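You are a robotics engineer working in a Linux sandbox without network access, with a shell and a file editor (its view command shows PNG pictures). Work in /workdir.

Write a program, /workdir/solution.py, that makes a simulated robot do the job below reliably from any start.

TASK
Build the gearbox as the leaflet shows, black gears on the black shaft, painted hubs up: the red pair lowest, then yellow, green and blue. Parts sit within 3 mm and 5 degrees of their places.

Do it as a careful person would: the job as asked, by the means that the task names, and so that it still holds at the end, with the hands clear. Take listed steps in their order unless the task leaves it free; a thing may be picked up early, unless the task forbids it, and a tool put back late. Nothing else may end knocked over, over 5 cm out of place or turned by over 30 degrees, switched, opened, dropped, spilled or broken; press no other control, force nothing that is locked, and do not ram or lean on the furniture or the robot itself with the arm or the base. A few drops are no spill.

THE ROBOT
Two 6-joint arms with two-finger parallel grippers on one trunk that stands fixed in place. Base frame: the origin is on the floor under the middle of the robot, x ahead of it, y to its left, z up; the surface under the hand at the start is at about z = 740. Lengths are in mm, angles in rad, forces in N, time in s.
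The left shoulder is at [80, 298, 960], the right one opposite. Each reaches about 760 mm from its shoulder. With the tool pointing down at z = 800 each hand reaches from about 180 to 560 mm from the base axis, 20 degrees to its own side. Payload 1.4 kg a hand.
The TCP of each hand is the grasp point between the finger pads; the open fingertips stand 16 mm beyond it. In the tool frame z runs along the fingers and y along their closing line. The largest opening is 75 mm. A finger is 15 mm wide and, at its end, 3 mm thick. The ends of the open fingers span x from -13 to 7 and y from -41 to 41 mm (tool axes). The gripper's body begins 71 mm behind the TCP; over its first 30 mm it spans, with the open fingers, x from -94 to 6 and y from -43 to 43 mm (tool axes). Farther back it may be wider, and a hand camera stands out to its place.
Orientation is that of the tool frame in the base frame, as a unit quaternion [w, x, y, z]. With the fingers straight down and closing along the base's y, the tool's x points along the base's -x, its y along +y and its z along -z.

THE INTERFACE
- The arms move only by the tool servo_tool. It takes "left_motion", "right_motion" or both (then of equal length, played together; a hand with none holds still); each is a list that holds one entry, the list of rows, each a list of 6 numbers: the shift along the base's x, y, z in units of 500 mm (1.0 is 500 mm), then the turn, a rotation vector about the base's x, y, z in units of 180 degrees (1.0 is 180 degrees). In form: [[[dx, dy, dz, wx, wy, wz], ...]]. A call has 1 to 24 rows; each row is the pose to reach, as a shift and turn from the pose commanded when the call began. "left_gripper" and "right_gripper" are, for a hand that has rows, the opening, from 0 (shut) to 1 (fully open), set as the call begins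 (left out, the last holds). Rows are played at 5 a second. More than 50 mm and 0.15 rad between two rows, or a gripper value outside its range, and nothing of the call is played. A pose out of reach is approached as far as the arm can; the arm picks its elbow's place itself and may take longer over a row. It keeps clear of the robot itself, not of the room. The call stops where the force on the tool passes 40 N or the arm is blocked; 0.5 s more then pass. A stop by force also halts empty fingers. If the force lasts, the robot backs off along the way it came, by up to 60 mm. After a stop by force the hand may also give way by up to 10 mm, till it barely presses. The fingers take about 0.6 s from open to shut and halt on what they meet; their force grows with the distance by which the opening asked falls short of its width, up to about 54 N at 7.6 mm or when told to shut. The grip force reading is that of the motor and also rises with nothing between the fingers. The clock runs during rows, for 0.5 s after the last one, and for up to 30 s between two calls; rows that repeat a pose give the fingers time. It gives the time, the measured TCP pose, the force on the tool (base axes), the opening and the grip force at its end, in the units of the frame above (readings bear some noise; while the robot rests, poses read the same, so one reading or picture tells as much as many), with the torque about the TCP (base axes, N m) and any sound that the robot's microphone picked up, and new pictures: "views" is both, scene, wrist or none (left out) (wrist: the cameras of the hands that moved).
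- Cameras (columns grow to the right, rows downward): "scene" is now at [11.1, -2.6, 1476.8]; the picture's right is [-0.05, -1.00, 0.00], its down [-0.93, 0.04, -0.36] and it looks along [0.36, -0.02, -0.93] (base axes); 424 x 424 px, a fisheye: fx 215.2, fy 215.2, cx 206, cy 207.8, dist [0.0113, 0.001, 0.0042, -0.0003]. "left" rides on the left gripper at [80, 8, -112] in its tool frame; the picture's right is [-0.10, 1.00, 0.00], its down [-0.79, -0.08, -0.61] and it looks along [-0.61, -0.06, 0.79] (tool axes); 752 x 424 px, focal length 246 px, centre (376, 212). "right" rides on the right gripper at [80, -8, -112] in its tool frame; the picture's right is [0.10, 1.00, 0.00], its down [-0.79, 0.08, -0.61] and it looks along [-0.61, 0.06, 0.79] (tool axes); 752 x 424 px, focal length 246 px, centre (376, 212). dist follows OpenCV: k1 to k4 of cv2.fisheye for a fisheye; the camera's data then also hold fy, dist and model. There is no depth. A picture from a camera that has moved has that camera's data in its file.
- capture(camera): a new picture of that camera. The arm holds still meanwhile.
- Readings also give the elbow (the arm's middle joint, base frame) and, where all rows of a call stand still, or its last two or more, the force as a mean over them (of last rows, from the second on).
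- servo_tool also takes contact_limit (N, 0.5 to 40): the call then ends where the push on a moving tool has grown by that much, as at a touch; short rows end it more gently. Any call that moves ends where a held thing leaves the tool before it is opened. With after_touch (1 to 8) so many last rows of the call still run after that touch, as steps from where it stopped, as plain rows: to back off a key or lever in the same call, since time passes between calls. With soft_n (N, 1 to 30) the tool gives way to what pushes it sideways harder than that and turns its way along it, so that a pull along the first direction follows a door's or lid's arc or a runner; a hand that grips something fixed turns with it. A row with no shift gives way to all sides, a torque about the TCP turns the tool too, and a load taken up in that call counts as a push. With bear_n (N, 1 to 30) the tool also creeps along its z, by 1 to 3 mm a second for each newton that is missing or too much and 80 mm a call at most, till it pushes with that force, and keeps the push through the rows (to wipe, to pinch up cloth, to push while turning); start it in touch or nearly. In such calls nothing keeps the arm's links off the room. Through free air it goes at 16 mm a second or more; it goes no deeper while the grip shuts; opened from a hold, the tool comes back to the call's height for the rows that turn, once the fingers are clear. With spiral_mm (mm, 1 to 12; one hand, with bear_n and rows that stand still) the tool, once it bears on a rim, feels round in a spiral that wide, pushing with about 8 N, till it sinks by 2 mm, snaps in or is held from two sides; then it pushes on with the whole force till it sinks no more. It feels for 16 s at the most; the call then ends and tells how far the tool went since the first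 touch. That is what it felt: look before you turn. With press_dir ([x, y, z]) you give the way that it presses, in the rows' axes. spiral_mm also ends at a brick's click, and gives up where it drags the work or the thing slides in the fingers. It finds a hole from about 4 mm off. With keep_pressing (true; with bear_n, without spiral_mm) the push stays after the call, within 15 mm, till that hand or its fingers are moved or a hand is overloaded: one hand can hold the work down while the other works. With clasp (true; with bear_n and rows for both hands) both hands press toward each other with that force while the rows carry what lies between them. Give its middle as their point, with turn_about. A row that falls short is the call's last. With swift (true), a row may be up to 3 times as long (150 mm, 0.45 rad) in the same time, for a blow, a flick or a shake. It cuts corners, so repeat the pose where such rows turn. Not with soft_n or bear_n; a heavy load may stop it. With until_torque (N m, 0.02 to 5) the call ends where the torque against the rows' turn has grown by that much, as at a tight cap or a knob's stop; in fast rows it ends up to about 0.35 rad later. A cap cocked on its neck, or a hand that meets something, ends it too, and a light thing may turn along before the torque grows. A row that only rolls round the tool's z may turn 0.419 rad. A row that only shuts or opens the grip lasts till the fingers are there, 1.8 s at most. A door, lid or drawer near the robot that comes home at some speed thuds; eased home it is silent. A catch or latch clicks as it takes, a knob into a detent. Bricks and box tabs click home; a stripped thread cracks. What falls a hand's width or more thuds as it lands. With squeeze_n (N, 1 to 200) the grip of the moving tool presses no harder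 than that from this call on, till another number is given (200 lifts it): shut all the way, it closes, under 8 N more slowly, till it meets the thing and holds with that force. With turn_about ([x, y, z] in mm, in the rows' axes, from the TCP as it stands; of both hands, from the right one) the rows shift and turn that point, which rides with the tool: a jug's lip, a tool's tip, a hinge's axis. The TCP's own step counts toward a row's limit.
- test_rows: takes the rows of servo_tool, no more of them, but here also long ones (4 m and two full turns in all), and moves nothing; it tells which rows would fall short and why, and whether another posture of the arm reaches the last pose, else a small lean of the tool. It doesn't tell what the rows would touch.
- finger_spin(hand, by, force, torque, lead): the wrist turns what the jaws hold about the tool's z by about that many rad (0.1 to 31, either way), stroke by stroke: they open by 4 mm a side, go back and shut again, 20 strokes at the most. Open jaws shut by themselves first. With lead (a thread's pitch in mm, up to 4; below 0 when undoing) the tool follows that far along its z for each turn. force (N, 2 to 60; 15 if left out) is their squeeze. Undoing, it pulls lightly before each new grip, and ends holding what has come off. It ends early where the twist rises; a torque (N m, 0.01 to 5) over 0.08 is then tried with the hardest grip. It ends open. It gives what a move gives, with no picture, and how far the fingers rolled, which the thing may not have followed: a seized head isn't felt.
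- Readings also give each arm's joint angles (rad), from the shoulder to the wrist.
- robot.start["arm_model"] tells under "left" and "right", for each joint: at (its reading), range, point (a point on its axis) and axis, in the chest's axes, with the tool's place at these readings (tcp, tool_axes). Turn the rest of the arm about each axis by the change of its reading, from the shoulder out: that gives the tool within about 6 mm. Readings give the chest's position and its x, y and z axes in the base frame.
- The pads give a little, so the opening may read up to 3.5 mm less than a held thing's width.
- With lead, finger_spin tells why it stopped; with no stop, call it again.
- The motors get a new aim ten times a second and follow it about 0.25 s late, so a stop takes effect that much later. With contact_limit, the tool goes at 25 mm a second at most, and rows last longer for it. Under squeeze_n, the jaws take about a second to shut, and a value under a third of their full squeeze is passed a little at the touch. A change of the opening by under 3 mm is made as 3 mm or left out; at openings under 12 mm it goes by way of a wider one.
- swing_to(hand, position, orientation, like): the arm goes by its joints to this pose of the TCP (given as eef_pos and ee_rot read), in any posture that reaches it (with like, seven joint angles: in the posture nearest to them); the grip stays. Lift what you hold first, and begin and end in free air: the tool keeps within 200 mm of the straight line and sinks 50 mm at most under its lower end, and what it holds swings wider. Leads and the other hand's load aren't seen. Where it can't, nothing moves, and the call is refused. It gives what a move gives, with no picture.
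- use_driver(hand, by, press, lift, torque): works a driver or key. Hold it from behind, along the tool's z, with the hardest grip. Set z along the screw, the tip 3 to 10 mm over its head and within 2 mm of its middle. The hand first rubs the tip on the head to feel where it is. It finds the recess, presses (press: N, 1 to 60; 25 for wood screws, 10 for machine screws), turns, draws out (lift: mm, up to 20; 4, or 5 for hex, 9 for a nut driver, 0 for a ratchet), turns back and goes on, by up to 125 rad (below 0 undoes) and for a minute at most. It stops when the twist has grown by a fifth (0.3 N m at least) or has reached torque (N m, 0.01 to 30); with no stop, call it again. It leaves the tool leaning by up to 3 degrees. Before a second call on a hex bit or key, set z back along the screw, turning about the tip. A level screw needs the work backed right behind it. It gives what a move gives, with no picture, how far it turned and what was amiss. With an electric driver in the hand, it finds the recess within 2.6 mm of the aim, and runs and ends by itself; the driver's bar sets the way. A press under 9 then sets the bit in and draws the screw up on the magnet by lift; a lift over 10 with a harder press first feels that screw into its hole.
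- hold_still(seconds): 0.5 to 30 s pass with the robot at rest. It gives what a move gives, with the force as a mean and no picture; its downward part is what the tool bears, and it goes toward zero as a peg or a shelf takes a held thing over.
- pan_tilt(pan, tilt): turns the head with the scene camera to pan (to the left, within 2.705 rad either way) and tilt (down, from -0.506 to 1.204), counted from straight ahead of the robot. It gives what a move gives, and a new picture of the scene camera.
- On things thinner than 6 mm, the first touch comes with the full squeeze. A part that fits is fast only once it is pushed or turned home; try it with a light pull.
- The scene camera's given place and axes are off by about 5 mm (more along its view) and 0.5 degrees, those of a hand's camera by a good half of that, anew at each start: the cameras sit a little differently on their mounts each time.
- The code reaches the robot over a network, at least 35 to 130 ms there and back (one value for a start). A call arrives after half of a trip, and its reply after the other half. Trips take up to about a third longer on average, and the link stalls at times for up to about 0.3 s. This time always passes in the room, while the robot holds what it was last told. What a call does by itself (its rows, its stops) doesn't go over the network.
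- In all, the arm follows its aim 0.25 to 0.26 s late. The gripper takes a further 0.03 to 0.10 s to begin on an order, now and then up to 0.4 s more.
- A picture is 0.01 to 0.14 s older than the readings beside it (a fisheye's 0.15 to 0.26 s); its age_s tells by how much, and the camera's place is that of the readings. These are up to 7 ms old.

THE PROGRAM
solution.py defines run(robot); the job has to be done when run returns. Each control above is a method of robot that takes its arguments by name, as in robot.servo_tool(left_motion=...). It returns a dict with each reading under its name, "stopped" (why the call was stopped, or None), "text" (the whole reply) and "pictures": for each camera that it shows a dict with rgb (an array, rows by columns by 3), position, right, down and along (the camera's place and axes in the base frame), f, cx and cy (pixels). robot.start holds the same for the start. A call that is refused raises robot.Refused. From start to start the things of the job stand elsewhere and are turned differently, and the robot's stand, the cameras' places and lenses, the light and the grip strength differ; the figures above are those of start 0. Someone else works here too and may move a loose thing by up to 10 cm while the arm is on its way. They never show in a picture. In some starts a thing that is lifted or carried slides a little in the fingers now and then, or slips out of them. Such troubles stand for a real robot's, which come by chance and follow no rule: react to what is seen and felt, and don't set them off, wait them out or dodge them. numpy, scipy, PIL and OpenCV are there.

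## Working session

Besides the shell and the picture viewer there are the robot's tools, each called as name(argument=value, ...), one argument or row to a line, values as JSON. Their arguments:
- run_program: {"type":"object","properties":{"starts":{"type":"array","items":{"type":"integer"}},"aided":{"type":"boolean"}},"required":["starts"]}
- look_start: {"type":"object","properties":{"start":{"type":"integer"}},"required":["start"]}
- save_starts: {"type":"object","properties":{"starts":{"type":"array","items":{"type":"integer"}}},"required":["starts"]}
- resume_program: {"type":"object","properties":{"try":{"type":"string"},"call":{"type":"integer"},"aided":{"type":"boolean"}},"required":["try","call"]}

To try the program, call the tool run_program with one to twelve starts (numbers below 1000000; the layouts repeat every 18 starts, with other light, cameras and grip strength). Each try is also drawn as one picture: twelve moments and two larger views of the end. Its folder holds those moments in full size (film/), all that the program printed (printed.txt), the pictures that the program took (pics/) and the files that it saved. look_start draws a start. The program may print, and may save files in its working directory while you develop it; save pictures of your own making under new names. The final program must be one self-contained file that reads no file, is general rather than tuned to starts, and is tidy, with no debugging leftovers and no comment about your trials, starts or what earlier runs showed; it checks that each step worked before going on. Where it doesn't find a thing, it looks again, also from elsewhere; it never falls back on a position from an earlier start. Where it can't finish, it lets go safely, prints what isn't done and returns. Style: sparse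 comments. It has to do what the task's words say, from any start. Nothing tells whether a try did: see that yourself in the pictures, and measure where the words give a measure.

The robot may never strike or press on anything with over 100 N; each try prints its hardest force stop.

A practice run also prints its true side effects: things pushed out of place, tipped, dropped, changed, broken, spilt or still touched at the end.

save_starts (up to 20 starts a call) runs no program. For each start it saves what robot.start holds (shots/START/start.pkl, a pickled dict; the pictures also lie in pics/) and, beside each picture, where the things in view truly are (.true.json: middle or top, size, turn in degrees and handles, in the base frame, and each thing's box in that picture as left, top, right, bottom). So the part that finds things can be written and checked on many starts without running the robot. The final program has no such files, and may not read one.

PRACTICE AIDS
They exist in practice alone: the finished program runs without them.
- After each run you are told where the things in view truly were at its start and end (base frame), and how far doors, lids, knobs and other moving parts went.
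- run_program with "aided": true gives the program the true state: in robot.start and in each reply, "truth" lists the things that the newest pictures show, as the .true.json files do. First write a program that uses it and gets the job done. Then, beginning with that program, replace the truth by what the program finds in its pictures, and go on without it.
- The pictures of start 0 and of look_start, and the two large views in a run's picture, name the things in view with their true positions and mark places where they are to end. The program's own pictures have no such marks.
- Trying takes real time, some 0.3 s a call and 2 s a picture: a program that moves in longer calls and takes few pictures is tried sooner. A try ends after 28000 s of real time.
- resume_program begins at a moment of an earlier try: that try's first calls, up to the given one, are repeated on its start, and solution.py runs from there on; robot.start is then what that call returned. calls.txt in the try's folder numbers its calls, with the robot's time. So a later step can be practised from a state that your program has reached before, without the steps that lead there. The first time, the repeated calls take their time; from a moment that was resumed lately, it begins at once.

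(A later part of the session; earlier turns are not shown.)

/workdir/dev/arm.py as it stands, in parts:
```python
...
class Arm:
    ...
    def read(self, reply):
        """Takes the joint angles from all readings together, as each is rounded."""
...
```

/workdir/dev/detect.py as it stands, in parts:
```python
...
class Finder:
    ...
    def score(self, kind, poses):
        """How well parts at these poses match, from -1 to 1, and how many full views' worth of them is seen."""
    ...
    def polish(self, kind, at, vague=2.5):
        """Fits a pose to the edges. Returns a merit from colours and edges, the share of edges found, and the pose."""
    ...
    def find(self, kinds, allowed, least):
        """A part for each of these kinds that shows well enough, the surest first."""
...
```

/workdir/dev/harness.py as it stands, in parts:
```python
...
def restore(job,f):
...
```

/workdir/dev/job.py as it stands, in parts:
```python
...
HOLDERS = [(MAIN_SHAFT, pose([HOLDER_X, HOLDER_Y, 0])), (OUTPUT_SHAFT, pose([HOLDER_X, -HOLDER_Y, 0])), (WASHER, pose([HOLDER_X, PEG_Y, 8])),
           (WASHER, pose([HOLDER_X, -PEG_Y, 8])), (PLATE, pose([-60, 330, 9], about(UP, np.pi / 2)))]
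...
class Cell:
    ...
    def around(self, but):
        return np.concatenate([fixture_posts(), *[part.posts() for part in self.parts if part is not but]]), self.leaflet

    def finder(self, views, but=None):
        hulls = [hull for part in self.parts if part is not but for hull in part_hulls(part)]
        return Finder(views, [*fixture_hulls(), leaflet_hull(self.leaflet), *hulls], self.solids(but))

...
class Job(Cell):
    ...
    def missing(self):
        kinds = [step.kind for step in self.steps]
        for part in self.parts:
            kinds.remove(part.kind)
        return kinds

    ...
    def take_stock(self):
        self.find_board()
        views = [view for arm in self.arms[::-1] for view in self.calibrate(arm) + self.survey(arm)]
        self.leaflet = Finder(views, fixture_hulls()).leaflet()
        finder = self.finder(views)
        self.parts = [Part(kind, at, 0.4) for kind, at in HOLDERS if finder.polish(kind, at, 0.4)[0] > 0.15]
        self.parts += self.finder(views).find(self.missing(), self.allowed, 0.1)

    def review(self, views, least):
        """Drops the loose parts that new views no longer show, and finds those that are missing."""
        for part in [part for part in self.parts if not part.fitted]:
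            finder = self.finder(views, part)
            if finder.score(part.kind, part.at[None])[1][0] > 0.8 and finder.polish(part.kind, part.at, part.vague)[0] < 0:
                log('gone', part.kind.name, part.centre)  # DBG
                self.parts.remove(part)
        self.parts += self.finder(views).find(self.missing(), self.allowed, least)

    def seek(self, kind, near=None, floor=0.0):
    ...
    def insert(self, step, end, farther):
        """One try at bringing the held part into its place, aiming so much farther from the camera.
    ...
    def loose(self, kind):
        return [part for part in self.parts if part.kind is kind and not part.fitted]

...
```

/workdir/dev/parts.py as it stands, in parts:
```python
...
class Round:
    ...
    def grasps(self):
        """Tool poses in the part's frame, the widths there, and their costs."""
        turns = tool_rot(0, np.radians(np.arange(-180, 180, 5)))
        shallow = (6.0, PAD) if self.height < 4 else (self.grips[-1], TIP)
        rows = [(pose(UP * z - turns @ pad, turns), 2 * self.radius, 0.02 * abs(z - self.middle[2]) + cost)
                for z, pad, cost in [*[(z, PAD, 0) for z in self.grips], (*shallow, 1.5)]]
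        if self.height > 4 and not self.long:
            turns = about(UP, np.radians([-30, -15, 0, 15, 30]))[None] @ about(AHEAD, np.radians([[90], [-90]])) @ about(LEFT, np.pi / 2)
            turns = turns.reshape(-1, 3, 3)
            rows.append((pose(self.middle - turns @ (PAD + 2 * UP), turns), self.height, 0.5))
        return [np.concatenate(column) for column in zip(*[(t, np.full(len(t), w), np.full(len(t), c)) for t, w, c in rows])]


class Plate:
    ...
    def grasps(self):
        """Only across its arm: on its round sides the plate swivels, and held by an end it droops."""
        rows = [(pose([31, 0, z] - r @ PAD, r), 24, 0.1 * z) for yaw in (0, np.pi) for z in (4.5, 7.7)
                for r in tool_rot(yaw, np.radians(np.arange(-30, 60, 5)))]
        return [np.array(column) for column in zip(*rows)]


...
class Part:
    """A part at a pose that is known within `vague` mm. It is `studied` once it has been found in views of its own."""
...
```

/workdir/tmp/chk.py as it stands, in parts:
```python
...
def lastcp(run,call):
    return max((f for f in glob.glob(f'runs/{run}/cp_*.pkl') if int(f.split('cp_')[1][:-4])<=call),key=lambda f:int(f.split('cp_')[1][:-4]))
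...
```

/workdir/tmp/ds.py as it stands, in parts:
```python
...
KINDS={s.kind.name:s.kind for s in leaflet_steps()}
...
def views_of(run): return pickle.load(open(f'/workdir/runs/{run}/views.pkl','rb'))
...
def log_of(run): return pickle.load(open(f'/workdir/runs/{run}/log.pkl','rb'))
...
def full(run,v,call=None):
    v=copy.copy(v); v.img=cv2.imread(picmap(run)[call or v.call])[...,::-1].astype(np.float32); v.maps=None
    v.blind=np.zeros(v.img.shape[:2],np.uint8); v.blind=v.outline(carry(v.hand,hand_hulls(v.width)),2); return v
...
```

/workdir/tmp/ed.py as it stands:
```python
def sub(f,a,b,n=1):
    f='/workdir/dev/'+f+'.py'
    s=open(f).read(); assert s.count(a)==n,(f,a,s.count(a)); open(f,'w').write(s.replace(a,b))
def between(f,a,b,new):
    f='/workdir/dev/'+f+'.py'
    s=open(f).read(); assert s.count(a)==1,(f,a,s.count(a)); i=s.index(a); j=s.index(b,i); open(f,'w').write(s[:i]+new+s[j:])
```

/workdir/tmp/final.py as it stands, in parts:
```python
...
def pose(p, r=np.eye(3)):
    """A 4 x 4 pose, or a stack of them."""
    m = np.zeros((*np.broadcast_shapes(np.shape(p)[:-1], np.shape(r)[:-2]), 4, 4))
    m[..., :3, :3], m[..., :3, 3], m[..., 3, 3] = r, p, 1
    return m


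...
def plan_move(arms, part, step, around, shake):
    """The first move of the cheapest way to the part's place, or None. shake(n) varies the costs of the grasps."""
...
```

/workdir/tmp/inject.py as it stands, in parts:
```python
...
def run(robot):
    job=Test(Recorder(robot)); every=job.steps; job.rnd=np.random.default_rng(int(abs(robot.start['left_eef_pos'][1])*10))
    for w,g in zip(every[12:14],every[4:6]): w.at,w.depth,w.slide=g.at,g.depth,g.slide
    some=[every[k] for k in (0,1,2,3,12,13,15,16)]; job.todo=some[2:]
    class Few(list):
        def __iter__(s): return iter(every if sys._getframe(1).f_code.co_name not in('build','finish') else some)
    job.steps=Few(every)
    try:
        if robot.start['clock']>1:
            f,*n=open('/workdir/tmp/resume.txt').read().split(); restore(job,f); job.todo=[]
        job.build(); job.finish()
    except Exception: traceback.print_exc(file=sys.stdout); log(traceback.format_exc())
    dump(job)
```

run_program(
  starts=[19,20,21,22,23,24,26,27],
  aided=true,
)

```text
start 19: the program ran to its end; ended at 1051 s after 336 calls; force stops 0; side effects: none; picture: runs/033_start19/film.png
truly, at the start (base frame, mm): ball bearing middle [384.0, -34.0, 759.0], turned -76.0 degrees; main shaft middle [624.0, 60.0, 804.0], turned -90.0 degrees; thrust washer middle [624.0, 135.0, 763.0], turned -90.0 degrees; dowel pin middle [484.0, 145.0, 765.0], turned -2.0 degrees; ball bearing middle [375.0, -168.0, 759.0], turned 155.0 degrees; output shaft middle [624.0, -240.0, 801.0], turned -90.0 degrees; thrust washer middle [624.0, -315.0, 763.0], turned -90.0 degrees; dowel pin middle [325.0, -338.0, 751.0], turned -61.0 degrees; smallest black gear middle [431.0, 342.0, 752.0], turned 178.0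 degrees; largest silver gear middle [506.0, -414.0, 760.0], turned 102.0 degrees; small black gear middle [448.0, 50.0, 760.0], turned 76.0 degrees; large silver gear middle [345.0, -395.0, 760.0], turned 36.0 degrees; large black gear middle [586.0, 281.0, 760.0], turned -38.0 degrees; small silver gear middle [681.0, -432.0, 756.0], turned -70.0 degrees; largest black gear middle [354.0, 47.0, 760.0], turned -36.0 degrees; smallest silver gear middle [327.0, -243.0, 755.0], turned 15.0 degrees
truly, at the end (base frame, mm): ball bearing middle [519.0, -69.0, 783.0], turned 125.0 degrees; main shaft middle [519.0, -70.0, 818.0], turned 56.0 degrees; thrust washer middle [624.0, 136.0, 763.0], turned -88.0 degrees; ball bearing middle [519.0, -111.0, 783.0], turned 179.0 degrees; output shaft middle [623.0, -240.0, 801.0], turned -79.0 degrees; thrust washer middle [624.0, -315.0, 763.0], turned -90.0 degrees; dowel pin middle [325.0, -338.0, 751.0], turned -61.0 degrees; largest silver gear middle [506.0, -414.0, 760.0], turned 102.0 degrees; small black gear middle [448.0, 50.0, 760.0], turned 76.0 degrees; large silver gear middle [345.0, -395.0, 760.0], turned 36.0 degrees; large black gear middle [586.0, 281.0, 760.0], turned -38.0 degrees; small silver gear middle [681.0, -432.0, 755.0], turned -70.0 degrees; largest black gear middle [354.0, 47.0, 760.0], turned -36.0 degrees; smallest silver gear middle [327.0, -243.0, 755.0], turned 15.0 degrees; shift drum middle [585.0, -503.0, 799.0], turned 4.0 degrees; end plate middle [459.0, 261.0, 770.0], turned 0.0 degrees
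Setback: stopped in row 7 (right hand): the held thing left the tool
Setback: injected drop
Setback: stopped in row 4 (right hand): the held thing left the tool
Setback: injected drop
Setback: no silver shaft is in sight
Setback: no silver shaft is in sight
Setback: no silver shaft is in sight
Setback: no silver shaft is in sight
Setback: no silver shaft is in sight
Setback: no silver shaft is in sight
Setback: no silver shaft is in sight
Setback: no silver shaft is in sight
Not fitted (no silver shaft is in sight): silver shaft, thrust washer, thrust washer, dowel pin, dowel pin

start 20: the program ran to its end; ended at 604 s after 212 calls; force stops 0; side effects: none; picture: runs/033_start20/film.png
truly, at the start (base frame, mm): ball bearing middle [411.0, 108.0, 759.0], turned 87.0 degrees; main shaft middle [624.0, 160.0, 804.0], turned -90.0 degrees; thrust washer middle [624.0, 235.0, 763.0], turned -90.0 degrees; dowel pin middle [422.0, 68.0, 765.0], turned 73.0 degrees; ball bearing middle [372.0, -113.0, 759.0], turned -179.0 degrees; output shaft middle [624.0, -140.0, 801.0], turned -90.0 degrees; dowel pin middle [577.0, -262.0, 765.0], turned 51.0 degrees; smallest black gear middle [350.0, 216.0, 760.0], turned 173.0 degrees; largest silver gear middle [357.0, -312.0, 760.0], turned 165.0 degrees; small black gear middle [424.0, 175.0, 760.0], turned -111.0 degrees; large silver gear middle [658.0, -303.0, 760.0], turned 166.0 degrees; large black gear middle [638.0, 344.0, 760.0], turned 171.0 degrees; small silver gear middle [537.0, -378.0, 760.0], turned -99.0 degrees; largest black gear middle [450.0, 443.0, 755.0], turned -118.0 degrees; smallest silver gear middle [390.0, -34.0, 760.0], turned -20.0 degrees; shift drum middle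 [494.0, -318.0, 799.0], turned -166.0 degrees
truly, at the end (base frame, mm): ball bearing middle [519.0, 31.0, 783.0], turned -3.0 degrees; main shaft middle [519.0, 31.0, 818.0], turned -112.0 degrees; thrust washer middle [625.0, 235.0, 763.0], turned -87.0 degrees; ball bearing middle [519.0, -12.0, 783.0], turned -73.0 degrees; output shaft middle [519.0, -11.0, 815.0], turned -70.0 degrees; thrust washer middle [519.0, 31.0, 790.0], turned -111.0 degrees; dowel pin middle [577.0, -262.0, 765.0], turned 51.0 degrees; largest silver gear middle [357.0, -312.0, 760.0], turned 165.0 degrees; small black gear middle [424.0, 175.0, 760.0], turned -111.0 degrees; large silver gear middle [658.0, -303.0, 760.0], turned 166.0 degrees; large black gear middle [638.0, 344.0, 760.0], turned 171.0 degrees; small silver gear middle [537.0, -378.0, 760.0], turned -99.0 degrees; largest black gear middle [450.0, 443.0, 755.0], turned -118.0 degrees; smallest silver gear middle [390.0, -34.0, 760.0], turned -20.0 degrees; shift drum middle [494.0, -318.0, 799.0], turned -166.0 degrees; end plate middle [459.0, 361.0, 770.0], turned 0.0 degrees
Setback: injected drop
Setback: injected drop
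Setback: injected drop
Setback: no thrust washer can be taken
Setback: no thrust washer can be taken
Setback: no thrust washer can be taken
Setback: no thrust washer can be taken
Setback: no thrust washer can be taken
Setback: no thrust washer can be taken
Setback: no thrust washer can be taken
Setback: no thrust washer can be taken
Setback: no thrust washer can be taken
Not fitted (no thrust washer can be taken): thrust washer, dowel pin, dowel pin

start 21: the program ran to its end; ended at 602 s after 219 calls; force stops 0; side effects: none; picture: runs/033_start21/film.png
truly, at the start (base frame, mm): ball bearing middle [515.0, 299.0, 759.0], turned -179.0 degrees; main shaft middle [624.0, 210.0, 804.0], turned -90.0 degrees; thrust washer middle [624.0, 285.0, 763.0], turned -90.0 degrees; dowel pin middle [529.0, 250.0, 765.0], turned -44.0 degrees; ball bearing middle [505.0, -291.0, 759.0], turned 168.0 degrees; output shaft middle [624.0, -90.0, 801.0], turned -90.0 degrees; thrust washer middle [624.0, -165.0, 763.0], turned -90.0 degrees; smallest black gear middle [306.0, 303.0, 746.0], turned 93.0 degrees; largest silver gear middle [391.0, -40.0, 760.0], turned 51.0 degrees; small black gear middle [582.0, 229.0, 760.0], turned 73.0 degrees; large silver gear middle [517.0, -144.0, 760.0], turned 173.0 degrees; large black gear middle [347.0, 125.0, 760.0], turned -72.0 degrees; small silver gear middle [326.0, -148.0, 755.0], turned 171.0 degrees; largest black gear middle [406.0, 140.0, 760.0], turned 91.0 degrees; smallest silver gear middle [628.0, -229.0, 760.0], turned 2.0 degrees; shift drum middle [391.0, -228.0, 799.0], turned -23.0 degrees
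truly, at the end (base frame, mm): ball bearing middle [519.0, 81.0, 783.0], turned 102.0 degrees; main shaft middle [519.0, 81.0, 818.0], turned -118.0 degrees; thrust washer middle [519.0, 81.0, 790.0], turned -134.0 degrees; dowel pin middle [529.0, 250.0, 765.0], turned -44.0 degrees; ball bearing middle [519.0, 39.0, 783.0], turned -126.0 degrees; output shaft middle [519.0, 39.0, 815.0], turned 8.0 degrees; thrust washer middle [654.0, -166.0, 755.0], turned -91.0 degrees; dowel pin middle [673.0, -222.0, 751.0], turned 6.0 degrees; smallest black gear middle [306.0, 303.0, 746.0], turned 93.0 degrees; largest silver gear middle [391.0, -40.0, 760.0], turned 51.0 degrees; large silver gear middle [517.0, -144.0, 760.0], turned 173.0 degrees; large black gear middle [347.0, 125.0, 760.0], turned -72.0 degrees; small silver gear middle [326.0, -148.0, 755.0], turned 171.0 degrees; largest black gear middle [406.0, 140.0, 760.0], turned 91.0 degrees; smallest silver gear middle [628.0, -229.0, 760.0], turned 2.0 degrees; shift drum middle [391.0, -228.0, 799.0], turned -23.0 degrees
Setback: injected drop
Setback: injected drop
Setback: injected drop
Setback: injected drop
Setback: no thrust washer can be taken
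Setback: no thrust washer can be taken
Setback: no thrust washer can be taken
Setback: no thrust washer can be taken
Setback: no thrust washer can be taken
Setback: no thrust washer can be taken
Setback: no thrust washer can be taken
Setback: no thrust washer can be taken
Not fitted (no thrust washer can be taken): thrust washer, dowel pin, dowel pin

start 22: the program ran to its end; ended at 1284 s after 517 calls; force stops 0; side effects: none; picture: runs/033_start22/film.png
truly, at the start (base frame, mm): ball bearing middle [520.0, 231.0, 759.0], turned -176.0 degrees; main shaft middle [674.0, 160.0, 804.0], turned -90.0 degrees; dowel pin middle [407.0, 211.0, 765.0], turned -169.0 degrees; ball bearing middle [382.0, -4.0, 755.0], turned -179.0 degrees; output shaft middle [674.0, -140.0, 801.0], turned -90.0 degrees; dowel pin middle [454.0, 19.0, 765.0], turned 35.0 degrees; smallest black gear middle [437.0, 278.0, 760.0], turned 83.0 degrees; largest silver gear middle [524.0, -339.0, 760.0], turned -43.0 degrees; small black gear middle [709.0, 372.0, 760.0], turned 76.0 degrees; large silver gear middle [384.0, -242.0, 759.0], turned -26.0 degrees; large black gear middle [544.0, 167.0, 760.0], turned 47.0 degrees; small silver gear middle [624.0, -296.0, 760.0], turned 59.0 degrees; largest black gear middle [410.0, 96.0, 760.0], turned -117.0 degrees; smallest silver gear middle [734.0, -351.0, 754.0], turned 105.0 degrees; shift drum middle [460.0, -188.0, 799.0], turned 44.0 degrees; end plate middle [509.0, 361.0, 770.0], turned 0.0 degrees
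truly, at the end (base frame, mm): ball bearing middle [569.0, 31.0, 783.0], turned 177.0 degrees; main shaft middle [569.0, 31.0, 818.0], turned -108.0 degrees; thrust washer middle [674.0, 235.0, 763.0], turned -94.0 degrees; ball bearing middle [569.0, -11.0, 783.0], turned 129.0 degrees; output shaft middle [569.0, -11.0, 815.0], turned 154.0 degrees; thrust washer middle [570.0, 31.0, 790.0], turned -103.0 degrees; dowel pin middle [454.0, 19.0, 765.0], turned 35.0 degrees; largest silver gear middle [524.0, -339.0, 760.0], turned -43.0 degrees; small black gear middle [709.0, 372.0, 760.0], turned 76.0 degrees; large silver gear middle [383.0, -242.0, 758.0], turned -26.0 degrees; large black gear middle [544.0, 167.0, 760.0], turned 47.0 degrees; small silver gear middle [624.0, -296.0, 760.0], turned 59.0 degrees; largest black gear middle [410.0, 96.0, 760.0], turned -117.0 degrees; smallest silver gear middle [734.0, -351.0, 754.0], turned 104.0 degrees; shift drum middle [460.0, -188.0, 799.0], turned 44.0 degrees; end plate middle [509.0, 361.0, 770.0], turned 0.0 degrees
Setback: the ball bearing has moved
Setback: injected drop
Setback: injected drop
Setback: the silver shaft has shifted in the fingers
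Setback: injected drop
Setback: no thrust washer can be taken
Setback: no thrust washer can be taken
Setback: no thrust washer can be taken
Setback: no thrust washer can be taken
Setback: no thrust washer can be taken
Setback: no thrust washer can be taken
Setback: no thrust washer can be taken
Setback: no thrust washer can be taken
Setback: the thrust washer is not where it was seen
Not fitted (the thrust washer is not where it was seen): thrust washer, dowel pin, dowel pin

start 23: the program ran to its end; ended at 885 s after 262 calls; force stops 0; side effects: none; picture: runs/033_start23/film.png
truly, at the start (base frame, mm): ball bearing middle [463.0, 134.0, 759.0], turned 35.0 degrees; main shaft middle [624.0, 110.0, 804.0], turned -90.0 degrees; dowel pin middle [390.0, 232.0, 765.0], turned -126.0 degrees; ball bearing middle [516.0, -388.0, 759.0], turned 55.0 degrees; output shaft middle [624.0, -190.0, 801.0], turned -90.0 degrees; dowel pin middle [641.0, -55.0, 765.0], turned 174.0 degrees; largest silver gear middle [342.0, -196.0, 760.0], turned 18.0 degrees; small black gear middle [331.0, 22.0, 755.0], turned -35.0 degrees; large silver gear middle [370.0, -357.0, 760.0], turned -147.0 degrees; large black gear middle [534.0, 128.0, 760.0], turned -102.0 degrees; small silver gear middle [644.0, -422.0, 760.0], turned -93.0 degrees; largest black gear middle [343.0, 100.0, 760.0], turned -42.0 degrees; smallest silver gear middle [334.0, -73.0, 758.0], turned 153.0 degrees; shift drum middle [526.0, -262.0, 799.0], turned -74.0 degrees; end plate middle [459.0, 311.0, 770.0], turned 0.0 degrees; gearbox board middle [504.0, -40.0, 758.0], turned -90.0 degrees
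truly, at the end (base frame, mm): ball bearing middle [519.0, -19.0, 783.0], turned -154.0 degrees; main shaft middle [625.0, 109.0, 804.0], turned -79.0 degrees; thrust washer middle [624.0, 185.0, 763.0], turned -90.0 degrees; ball bearing middle [519.0, -61.0, 783.0], turned 170.0 degrees; output shaft middle [624.0, -190.0, 801.0], turned -90.0 degrees; thrust washer middle [624.0, -265.0, 763.0], turned -90.0 degrees; dowel pin middle [641.0, -55.0, 765.0], turned 174.0 degrees; smallest black gear middle [584.0, 140.0, 760.0], turned -179.0 degrees; largest silver gear middle [342.0, -196.0, 760.0], turned 18.0 degrees; small black gear middle [331.0, 22.0, 755.0], turned -35.0 degrees; large silver gear middle [370.0, -357.0, 760.0], turned -147.0 degrees; large black gear middle [534.0, 128.0, 760.0], turned -102.0 degrees; small silver gear middle [644.0, -422.0, 760.0], turned -93.0 degrees; largest black gear middle [343.0, 100.0, 760.0], turned -42.0 degrees; smallest silver gear middle [334.0, -73.0, 758.0], turned 153.0 degrees; shift drum middle [526.0, -262.0, 799.0], turned -74.0 degrees
Setback: injected drop
Setback: no black shaft is in sight
Setback: no black shaft is in sight
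Setback: no black shaft is in sight
Setback: no black shaft is in sight
Setback: no black shaft is in sight
Setback: no black shaft is in sight
Setback: no black shaft is in sight
Setback: no black shaft is in sight
Not fitted (no black shaft is in sight): black shaft, silver shaft, thrust washer, thrust washer, dowel pin, dowel pin

start 24: the program ran to its end; ended at 923 s after 289 calls; force stops 0; side effects: none; picture: runs/033_start24/film.png
truly, at the start (base frame, mm): ball bearing middle [540.0, 303.0, 759.0], turned -39.0 degrees; main shaft middle [624.0, 210.0, 804.0], turned -90.0 degrees; thrust washer middle [624.0, 285.0, 763.0], turned -90.0 degrees; dowel pin middle [420.0, 187.0, 765.0], turned -110.0 degrees; ball bearing middle [482.0, -284.0, 759.0], turned 64.0 degrees; output shaft middle [624.0, -90.0, 801.0], turned -90.0 degrees; thrust washer middle [624.0, -165.0, 763.0], turned -90.0 degrees; smallest black gear middle [589.0, 458.0, 760.0], turned -124.0 degrees; largest silver gear middle [412.0, -110.0, 760.0], turned -25.0 degrees; small black gear middle [343.0, 185.0, 760.0], turned -110.0 degrees; large silver gear middle [384.0, 19.0, 760.0], turned 68.0 degrees; large black gear middle [553.0, 216.0, 760.0], turned -5.0 degrees; small silver gear middle [594.0, -330.0, 760.0], turned -69.0 degrees; largest black gear middle [332.0, 261.0, 757.0], turned -115.0 degrees; smallest silver gear middle [330.0, -218.0, 756.0], turned -151.0 degrees; shift drum middle [489.0, -107.0, 799.0], turned -171.0 degrees
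truly, at the end (base frame, mm): ball bearing middle [519.0, 81.0, 783.0], turned 113.0 degrees; main shaft middle [519.0, 81.0, 818.0], turned -102.0 degrees; thrust washer middle [624.0, 285.0, 763.0], turned -90.0 degrees; ball bearing middle [519.0, 39.0, 783.0], turned 69.0 degrees; output shaft middle [624.0, -90.0, 801.0], turned -100.0 degrees; thrust washer middle [624.0, -165.0, 763.0], turned -90.0 degrees; largest silver gear middle [412.0, -110.0, 760.0], turned -25.0 degrees; small black gear middle [343.0, 185.0, 760.0], turned -110.0 degrees; large silver gear middle [384.0, 19.0, 760.0], turned 68.0 degrees; large black gear middle [553.0, 216.0, 760.0], turned -5.0 degrees; small silver gear middle [594.0, -330.0, 760.0], turned -69.0 degrees; largest black gear middle [332.0, 261.0, 757.0], turned -115.0 degrees; smallest silver gear middle [330.0, -218.0, 756.0], turned -151.0 degrees; shift drum middle [489.0, -107.0, 799.0], turned -171.0 degrees; end plate middle [459.0, 411.0, 770.0], turned 0.0 degrees
Setback: injected drop
Setback: injected drop
Setback: no silver shaft is in sight
Setback: no silver shaft is in sight
Setback: no silver shaft is in sight
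Setback: no silver shaft is in sight
Setback: no silver shaft is in sight
Setback: no silver shaft is in sight
Setback: no silver shaft is in sight
Setback: no silver shaft is in sight
Not fitted (no silver shaft is in sight): silver shaft, thrust washer, thrust washer, dowel pin, dowel pin

start 26: the program ran to its end; ended at 1005 s after 314 calls; force stops 0; side effects: none; picture: runs/033_start26/film.png
truly, at the start (base frame, mm): ball bearing middle [340.0, 139.0, 759.0], turned -176.0 degrees; main shaft middle [624.0, 210.0, 804.0], turned -90.0 degrees; thrust washer middle [624.0, 285.0, 763.0], turned -90.0 degrees; ball bearing middle [410.0, -119.0, 759.0], turned 154.0 degrees; output shaft middle [624.0, -90.0, 801.0], turned -90.0 degrees; dowel pin middle [479.0, -94.0, 765.0], turned -132.0 degrees; smallest black gear middle [420.0, 164.0, 760.0], turned -55.0 degrees; largest silver gear middle [443.0, -267.0, 760.0], turned -28.0 degrees; small black gear middle [500.0, 213.0, 760.0], turned 93.0 degrees; large silver gear middle [543.0, -152.0, 760.0], turned 123.0 degrees; large black gear middle [652.0, 418.0, 760.0], turned 66.0 degrees; small silver gear middle [352.0, -197.0, 760.0], turned -92.0 degrees; largest black gear middle [476.0, 276.0, 760.0], turned 17.0 degrees; smallest silver gear middle [374.0, -15.0, 760.0], turned -19.0 degrees; shift drum middle [573.0, -294.0, 799.0], turned 147.0 degrees; end plate middle [459.0, 411.0, 770.0], turned 0.0 degrees
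truly, at the end (base frame, mm): ball bearing middle [519.0, 81.0, 783.0], turned 88.0 degrees; main shaft middle [519.0, 81.0, 818.0], turned -62.0 degrees; thrust washer middle [624.0, 285.0, 763.0], turned -90.0 degrees; ball bearing middle [519.0, 38.0, 783.0], turned 147.0 degrees; output shaft middle [624.0, -91.0, 801.0], turned -98.0 degrees; thrust washer middle [624.0, -165.0, 763.0], turned -90.0 degrees; dowel pin middle [479.0, -94.0, 765.0], turned -132.0 degrees; largest silver gear middle [443.0, -267.0, 760.0], turned -28.0 degrees; small black gear middle [500.0, 213.0, 760.0], turned 93.0 degrees; large silver gear middle [543.0, -152.0, 760.0], turned 123.0 degrees; large black gear middle [652.0, 418.0, 760.0], turned 66.0 degrees; small silver gear middle [352.0, -197.0, 760.0], turned -92.0 degrees; largest black gear middle [476.0, 276.0, 760.0], turned 17.0 degrees; smallest silver gear middle [374.0, -15.0, 760.0], turned -19.0 degrees; shift drum middle [573.0, -294.0, 799.0], turned 147.0 degrees; end plate middle [459.0, 411.0, 770.0], turned 0.0 degrees
Setback: injected drop
Setback: injected drop
Setback: no silver shaft is in sight
Setback: no silver shaft is in sight
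Setback: no silver shaft is in sight
Setback: no silver shaft is in sight
Setback: no silver shaft is in sight
Setback: no silver shaft is in sight
Setback: no silver shaft is in sight
Setback: no silver shaft is in sight
Not fitted (no silver shaft is in sight): silver shaft, thrust washer, thrust washer, dowel pin, dowel pin

start 27: the program ran to its end; ended at 426 s after 161 calls; force stops 0; side effects: none; picture: runs/033_start27/film.png
truly, at the start (base frame, mm): ball bearing middle [415.0, 136.0, 759.0], turned 14.0 degrees; main shaft middle [624.0, 110.0, 804.0], turned -90.0 degrees; dowel pin middle [475.0, 139.0, 765.0], turned -99.0 degrees; ball bearing middle [395.0, -376.0, 759.0], turned -1.0 degrees; output shaft middle [624.0, -190.0, 801.0], turned -90.0 degrees; dowel pin middle [400.0, -72.0, 765.0], turned -159.0 degrees; smallest black gear middle [302.0, 192.0, 746.0], turned 88.0 degrees; largest silver gear middle [580.0, -434.0, 760.0], turned -148.0 degrees; small black gear middle [347.0, 28.0, 760.0], turned -15.0 degrees; large silver gear middle [402.0, -208.0, 760.0], turned 168.0 degrees; large black gear middle [601.0, 293.0, 760.0], turned -18.0 degrees; small silver gear middle [564.0, -230.0, 760.0], turned -138.0 degrees; largest black gear middle [572.0, 217.0, 760.0], turned 20.0 degrees; smallest silver gear middle [659.0, -77.0, 760.0], turned -7.0 degrees; shift drum middle [490.0, -381.0, 799.0], turned 66.0 degrees; end plate middle [459.0, 311.0, 770.0], turned 0.0 degrees
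truly, at the end (base frame, mm): ball bearing middle [519.0, -19.0, 783.0], turned -131.0 degrees; main shaft middle [625.0, 106.0, 783.0], turned -112.0 degrees; thrust washer middle [624.0, 185.0, 763.0], turned -90.0 degrees; ball bearing middle [519.0, -61.0, 783.0], turned 62.0 degrees; output shaft middle [624.0, -190.0, 801.0], turned -90.0 degrees; thrust washer middle [624.0, -265.0, 763.0], turned -90.0 degrees; dowel pin middle [400.0, -72.0, 765.0], turned -159.0 degrees; largest silver gear middle [580.0, -434.0, 760.0], turned -148.0 degrees; small black gear middle [347.0, 28.0, 760.0], turned -15.0 degrees; large silver gear middle [402.0, -208.0, 760.0], turned 168.0 degrees; large black gear middle [601.0, 293.0, 760.0], turned -18.0 degrees; small silver gear middle [564.0, -230.0, 760.0], turned -138.0 degrees; largest black gear middle [572.0, 217.0, 760.0], turned 20.0 degrees; smallest silver gear middle [659.0, -77.0, 760.0], turned -7.0 degrees; shift drum middle [490.0, -381.0, 799.0], turned 66.0 degrees; end plate middle [459.0, 311.0, 770.0], turned 0.0 degrees
Setback: injected drop
Setback: the fingers missed the black shaft
Setback: the fingers missed the black shaft
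Setback: the fingers missed the black shaft
Setback: the fingers missed the black shaft
Setback: the fingers missed the black shaft
Setback: the fingers missed the black shaft
Setback: the black shaft is not where it was seen
Setback: no black shaft is in sight
Not fitted (no black shaft is in sight): black shaft, silver shaft, thrust washer, thrust washer, dowel pin, dowel pin
```

```bash
cd /workdir; for s in 20 21 22 27; do echo "== $s"; awk '/INJECT/{n++} {a[NR]=$0; if(/INJECT/) k=NR} END{for(i=k;i<k+16&&i<=NR;i++) print a[i]}' runs/033_start$s/dbg.txt | grep -v "settle\|checkpoint" | cut -c1-170; done; grep -h "INJECT" -A3 runs/033_*/dbg.txt | grep "INJECT\|found" | cut -c1-100
```

```text
== 20
[133] INJECT drop at [108.18 224.95 44.54]
[135] FAILED injected drop
[159] found thrust washer 0.23 [112.21 221.16 1.12] 0.01
[159] ===== thrust washer [112.21 221.16 1.12] 0.01
[163] believed 0.27 0.46 [112.78 223.96 1.07] 0.02
[163] search -0.03 [116.24 220.59 10.88] 52.16 0:-0.19/0.39 35:0.07/0.22 90:-0.33/0.12
[163] truth studied [-6.8 1. 7.4] [0]
[163] plan left cost inf pick inf pitch -180.00 width 26 own 0.03 via None
[163] ===== thrust washer [ 105. -225. 9.] 0.00
[163] plan right cost 0.98 pick 0.18 pitch 45.00 width 26 own 0.07 via None
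[165] view 62 right share 0.68 [ 0.11 -0.29 0. ] [ 0.02 -0.14 -0.11]
[165] sight 1.06 share 0.88 seen 1.35 [ 0.2 -0.4 0.15]
[166] view 63 right share 0.69 [ 0.3 -0.15 -0.22] [ 0.09 -0.43 0. ]
[166] sight 0.65 share 0.65 seen 1.10 [ 0.09 -0.16 0.08]
== 21
[190] INJECT drop at [ 107.79 -224.02 39.86]
[192] FAILED injected drop
[197] found thrust washer 1.03 [ 134.96 -226.25 1.06] 0.02
[197] ===== thrust washer [ 134.96 -226.25 1.06] 0.02
[197] plan left cost inf pick inf pitch -180.00 width 26 own 0.03 via None
[197] FAILED no thrust washer can be taken
[197] ===== thrust washer [ 134.96 -226.25 1.06] 0.02
[200] believed 1.01 0.73 [ 134.98 -226.27 1.2 ] 0.04
[200] truth studied [ 0. 0.3 -0.7] [180]
[200] plan left cost inf pick inf pitch -180.00 width 26 own 0.08 via None
[200] FAILED no thrust washer can be taken
[200] ===== thrust washer [ 134.98 -226.27 1.2 ] 0.04
[203] believed 0.97 0.77 [ 134.9 -226.27 1.19] 0.04
== 22
[434] INJECT drop at [111.06 225.01 115.45]
[436] FAILED injected drop
[462] found thrust washer 0.21 [113.84 221.88 0.94] 0.01
[462] ===== thrust washer [113.84 221.88 0.94] 0.01
[466] believed 0.12 0.45 [113.45 224.19 1.05] 0.02
[466] search -0.06 [115.2 218.49 9.8 ] 44.36 0:-0.13/0.34 35:0.04/0.25
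[466] truth studied [-8.4 0.8 7.5] [0]
[466] plan left cost inf pick inf pitch -180.00 width 26 own 0.03 via None
[466] ===== thrust washer [ 105. -225. 9.] 0.00
[466] plan right cost 1.14 pick 0.25 pitch 50.00 width 26 own 0.07 via None
[468] view 162 right share 0.68 [-0.19 -0.06 -0.12] [-0. 0.01 0.08]
[468] sight 0.39 share 0.00 seen 0.16 [0. 0. 0.]
[469] view 163 right share 0.68 [-0.02 0.23 -0.2 ] [-0.05 -0.09 0.1 ]
[469] sight 0.11 share 0.31 seen 0.95 [0. 0. 0.]
== 27
[72] INJECT drop at [ 86.78 155.19 123.01]
[74] FAILED injected drop
[78] found black shaft 0.32 [122.54 139.99 50. ] 0.00
[78] ===== black shaft [122.54 139.99 50. ] 0.00
[81] believed -0.06 0.30 [122.54 139.99 50. ] 0.00
[81] search 0.16 [142.68 133.52 50. ] 0.00 0:0.16/0.32 90:-0.25/0.29
[81] truth studied [-36.7 12.5 -21.5] [90]
[81] plan left cost 1.47 pick 0.18 pitch 45.00 width 15.00 own 0.56 via None
[82] sight 0.15 share 0.16 seen 0.30 [0. 0. 0.]
[83] view 29 left share 0.70 [-0.63 -1.12 -0.08] [ 0.09 -0.43 0.02]
[83] sight 0.54 share 0.21 seen 0.50 [0. 0. 0.]
[86] gripped 0.00 15.00 [-0.35 0.17 -0.67]
[86] truth at grip [-36.7 12.5 -21.5] [90]
[87] FAILED the fingers missed the black shaft
[70] INJECT drop at [ 89.92 157.55 116.27]
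[76] found black shaft 0.94 [ 83.84 205.83 7.01] 89.78
[149] INJECT drop at [ 111.77 -150.35 109.53]
[68] INJECT drop at [ 56.87 100.73 136.59]
[74] found black shaft 0.80 [58.81 98.1 59.24] 0.10
[100] INJECT drop at [ 83.19 -148.1 136.43]
[106] found silver shaft 0.86 [ 83.58 -147.56 46.99] 0.08
[133] INJECT drop at [108.18 224.95 44.54]
[159] found thrust washer 0.23 [112.21 221.16 1.12] 0.01
[69] INJECT drop at [ 58.32 101.57 135.35]
[75] found black shaft 0.78 [61.65 98.93 59.34] 0.05
[102] INJECT drop at [ 49.61 -108.65 135.27]
[108] found silver shaft 1.08 [ 51.72 -169.71 7.37] 89.99
[160] INJECT drop at [ 64.93 131.96 136.51]
[166] found thrust washer 1.04 [ 65.2 131.8 0.72] 0.03
[190] INJECT drop at [ 107.79 -224.02 39.86]
[197] found thrust washer 1.03 [ 134.96 -226.25 1.06] 0.02
[82] INJECT drop at [ 86.8 153.48 125.97]
[88] found black shaft 0.79 [ 85.32 154.79 49.67] 0.03
[112] INJECT drop at [ 92.57 -152.93 129.67]
[119] found silver shaft 1.18 [ 90.53 -208.24 7.35] 90.70
[434] INJECT drop at [111.06 225.01 115.45]
[462] found thrust washer 0.21 [113.84 221.88 0.94] 0.01
[72] INJECT drop at [110.25 147.48 78.74]
[70] INJECT drop at [ 43.36 101.18 135.9 ]
[76] found black shaft 0.80 [45.92 99.81 59.29] 0.02
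[98] INJECT drop at [ 103.37 -151.4 27.27]
[63] INJECT drop at [ 91.59 151.56 112.7 ]
[69] found black shaft 0.61 [ 19.72 178.09 7.4 ] 90.27
[123] INJECT drop at [ 105.78 -149.98 42.97]
[72] INJECT drop at [ 86.78 155.19 123.01]
[78] found black shaft 0.32 [122.54 139.99 50. ] 0.00
```

```bash
cd /workdir; cat > tmp/ho.py <<'E'
import sys; sys.path.insert(0,'/workdir/tmp')
from chk import *
for run in sorted(glob.glob('runs/033_*')):
    run=run.split('/')[-1]; t=open(f'runs/{run}/dbg.txt').read(); V=views_of(run)
    for c in [int(m) for m in re.findall(r'\[(\d+)\] FAILED injected',t)]:
        job=Job(R); restore(job,lastcp(run,c)); vs=[full(run,v) for v in V if v.call>c][:3]
        T=[x for v in vs for x in log_of(run)[v.call][2]['truth']]; out=[]
        job.parts=[p for p in job.parts if all(np.linalg.norm(p.at[:3,3]-a[:3,3])>8 for _,a in HOLDERS)]
        for kind,at in HOLDERS:
            f=job.finder(vs); seen=f.score(kind,at[None])[1][0]
            there=any(NAMES.get(x['name'],x['name'])==kind.name and np.linalg.norm(np.array(x['centre'])-STATE['origin']-Part(kind,at).centre)<(25 if kind is PLATE else 4) for x in T)
            if seen>.2: out.append('%s%s %.2f/%.2f'%('+' if there else '-',kind.name[:3],f.polish(kind,at,1)[0],seen))
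        print(run,c,*out)
E
python3 tmp/ho.py
```

```text
033_start19 72 -bla -0.76/0.97 +sil 0.98/0.67 +thr 0.88/3.26 +thr 0.26/0.33
033_start19 151 -bla -0.78/1.08 +sil 0.93/1.00 +thr 0.62/0.82 +thr 0.96/3.45
033_start20 70 -bla -0.75/0.92 +sil 0.88/0.60 +thr 0.98/2.99 +thr 0.44/0.81
033_start20 102 -bla -0.76/0.93 -sil -0.14/0.44 +thr 0.34/0.67 +thr 0.91/3.31
033_start20 135 -bla -0.58/0.43 -sil -0.68/0.71 +thr 0.94/3.34 +thr 0.37/0.49
033_start21 71 -bla -0.75/0.91 +sil 0.94/0.89 +thr 0.88/2.92 +thr 0.48/0.83
033_start21 104 -bla -0.57/0.40 -sil -0.66/0.86 +thr 0.26/0.61 +thr 0.88/2.89 -end 0.79/0.86
033_start21 162 -bla -0.76/0.97 -sil -0.73/0.90 -thr -0.90/2.83 +thr 0.40/0.67
033_start21 192 -bla -0.71/0.75 -sil -0.68/1.01 -thr -0.45/0.24 -thr -0.76/3.39
033_start22 84 -bla -0.50/1.14 +sil 0.89/0.58 +thr 0.85/2.74 +thr 0.25/0.58
033_start22 114 -bla -0.74/0.86 -sil -0.60/0.58 +thr 0.21/0.24 +thr 0.75/2.80
033_start22 436 -bla -0.81/1.30 -sil -0.59/0.45 +thr 0.86/2.90 +thr 0.24/0.21
033_start23 74 +bla 0.39/1.20 +sil 0.85/0.90 +thr 0.96/3.54 +thr 0.29/0.64
033_start24 72 -bla -0.71/0.75 +sil 0.85/0.91 +thr 0.98/2.75 +thr 0.57/0.88
033_start24 100 -bla -0.71/0.75 +sil 0.70/0.88 +thr 0.10/0.42 +thr 0.89/3.33
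033_start26 65 -bla -0.77/1.01 +sil 0.80/0.67 +thr 0.85/3.23 +thr 0.34/0.74
033_start26 125 -bla -0.72/0.78 +sil 0.67/0.48 +thr 0.13/0.46 +thr 0.90/3.38
033_start27 74 -bla -0.05/0.57 +sil 0.96/0.85 +thr 0.96/3.27 +thr 0.34/0.62
```

```bash
cd /workdir/tmp; cat > e7.py <<'E'
from ed import *
sub('job','''        finder = self.finder(views)
        self.parts = [Part(kind, at, 0.4) for kind, at in HOLDERS if finder.polish(kind, at, 0.4)[0] > 0.15]
        self.parts += self.finder(views).find(self.missing(), self.allowed, 0.1)
''','''        self.find_missing(views, 0.1)

    def find_missing(self, views, least):
        for kind, at in HOLDERS:
            vacant = all(np.linalg.norm(part.at[:3, 3] - at[:3, 3]) > 10 for part in self.parts)
            if vacant and kind in self.missing() and self.finder(views).polish(kind, at, 0.4)[0] > max(least, 0.15):
                self.parts.append(Part(kind, at, 0.4))
        self.parts += self.finder(views).find(self.missing(), self.allowed, least)
''')
sub('job','''                self.parts.remove(part)
        self.parts += self.finder(views).find(self.missing(), self.allowed, least)
''','''                self.parts.remove(part)
        self.find_missing(views, least)
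''')
sub('parts','''        shallow = (6.0, PAD) if self.height < 4 else (self.grips[-1], TIP)
        rows = [(pose(UP * z - turns @ pad, turns), 2 * self.radius, 0.02 * abs(z - self.middle[2]) + cost)
''','''        tips = np.max([turns[:, 2] @ (PAD - [x, 0, FINGER[0, 0]]) for x in FINGER[0, 1:3]], 0)
        shallow = (tips + 1.5, PAD) if self.height < 4 else (self.grips[-1], TIP)
        rows = [(pose(np.outer(z, UP) - turns @ pad, turns), 2 * self.radius, 0.02 * abs(z - self.middle[2]) + cost)
''')
E
python3 e7.py; cd ..; python3 - <<'E'
import sys; sys.path.insert(0,'tmp')
from chk import *
t,w,c=WASHER.grasps(); print(t.shape,w.shape,c.shape,t[144+36:144+50,2,3],c[180:185]); print([k.grasps()[0].shape for k in KINDS.values()])
job=Job(R); restore(job,lastcp('033_start21',200)); builtins.log=print
p=job.loose(WASHER)[0]; print(p.centre)
st=job.steps[13]; m=plan_move(job.arms,p,st,job.around(p),lambda n:np.zeros(n))
E
sed -i 's/job.todo=some\[2:\]/job.todo=some[4:]+[some[2+int(job.rnd.random()*2)]]/' tmp/inject.py; cp tmp/inject.py solution.py
```

```text
(216, 4, 4) (216,) (216,) [17.   17.49 17.86 18.1  18.22 18.21 18.07 17.81 17.42 16.91 16.29 15.55 14.71 13.76] [1.59 1.6  1.61 1.61 1.62]
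[(298, 4, 4), (216, 4, 4), (216, 4, 4), (226, 4, 4), (226, 4, 4), (226, 4, 4), (226, 4, 4), (226, 4, 4), (226, 4, 4), (226, 4, 4), (226, 4, 4), (216, 4, 4), (216, 4, 4), (216, 4, 4), (72, 4, 4)]
[ 134.98 -226.27    1.2 ]
plan right cost 3.4795973249704413 pick 0.10893289161945922 pitch 35.0 width 26 own 1.6305955014328197 via None
```

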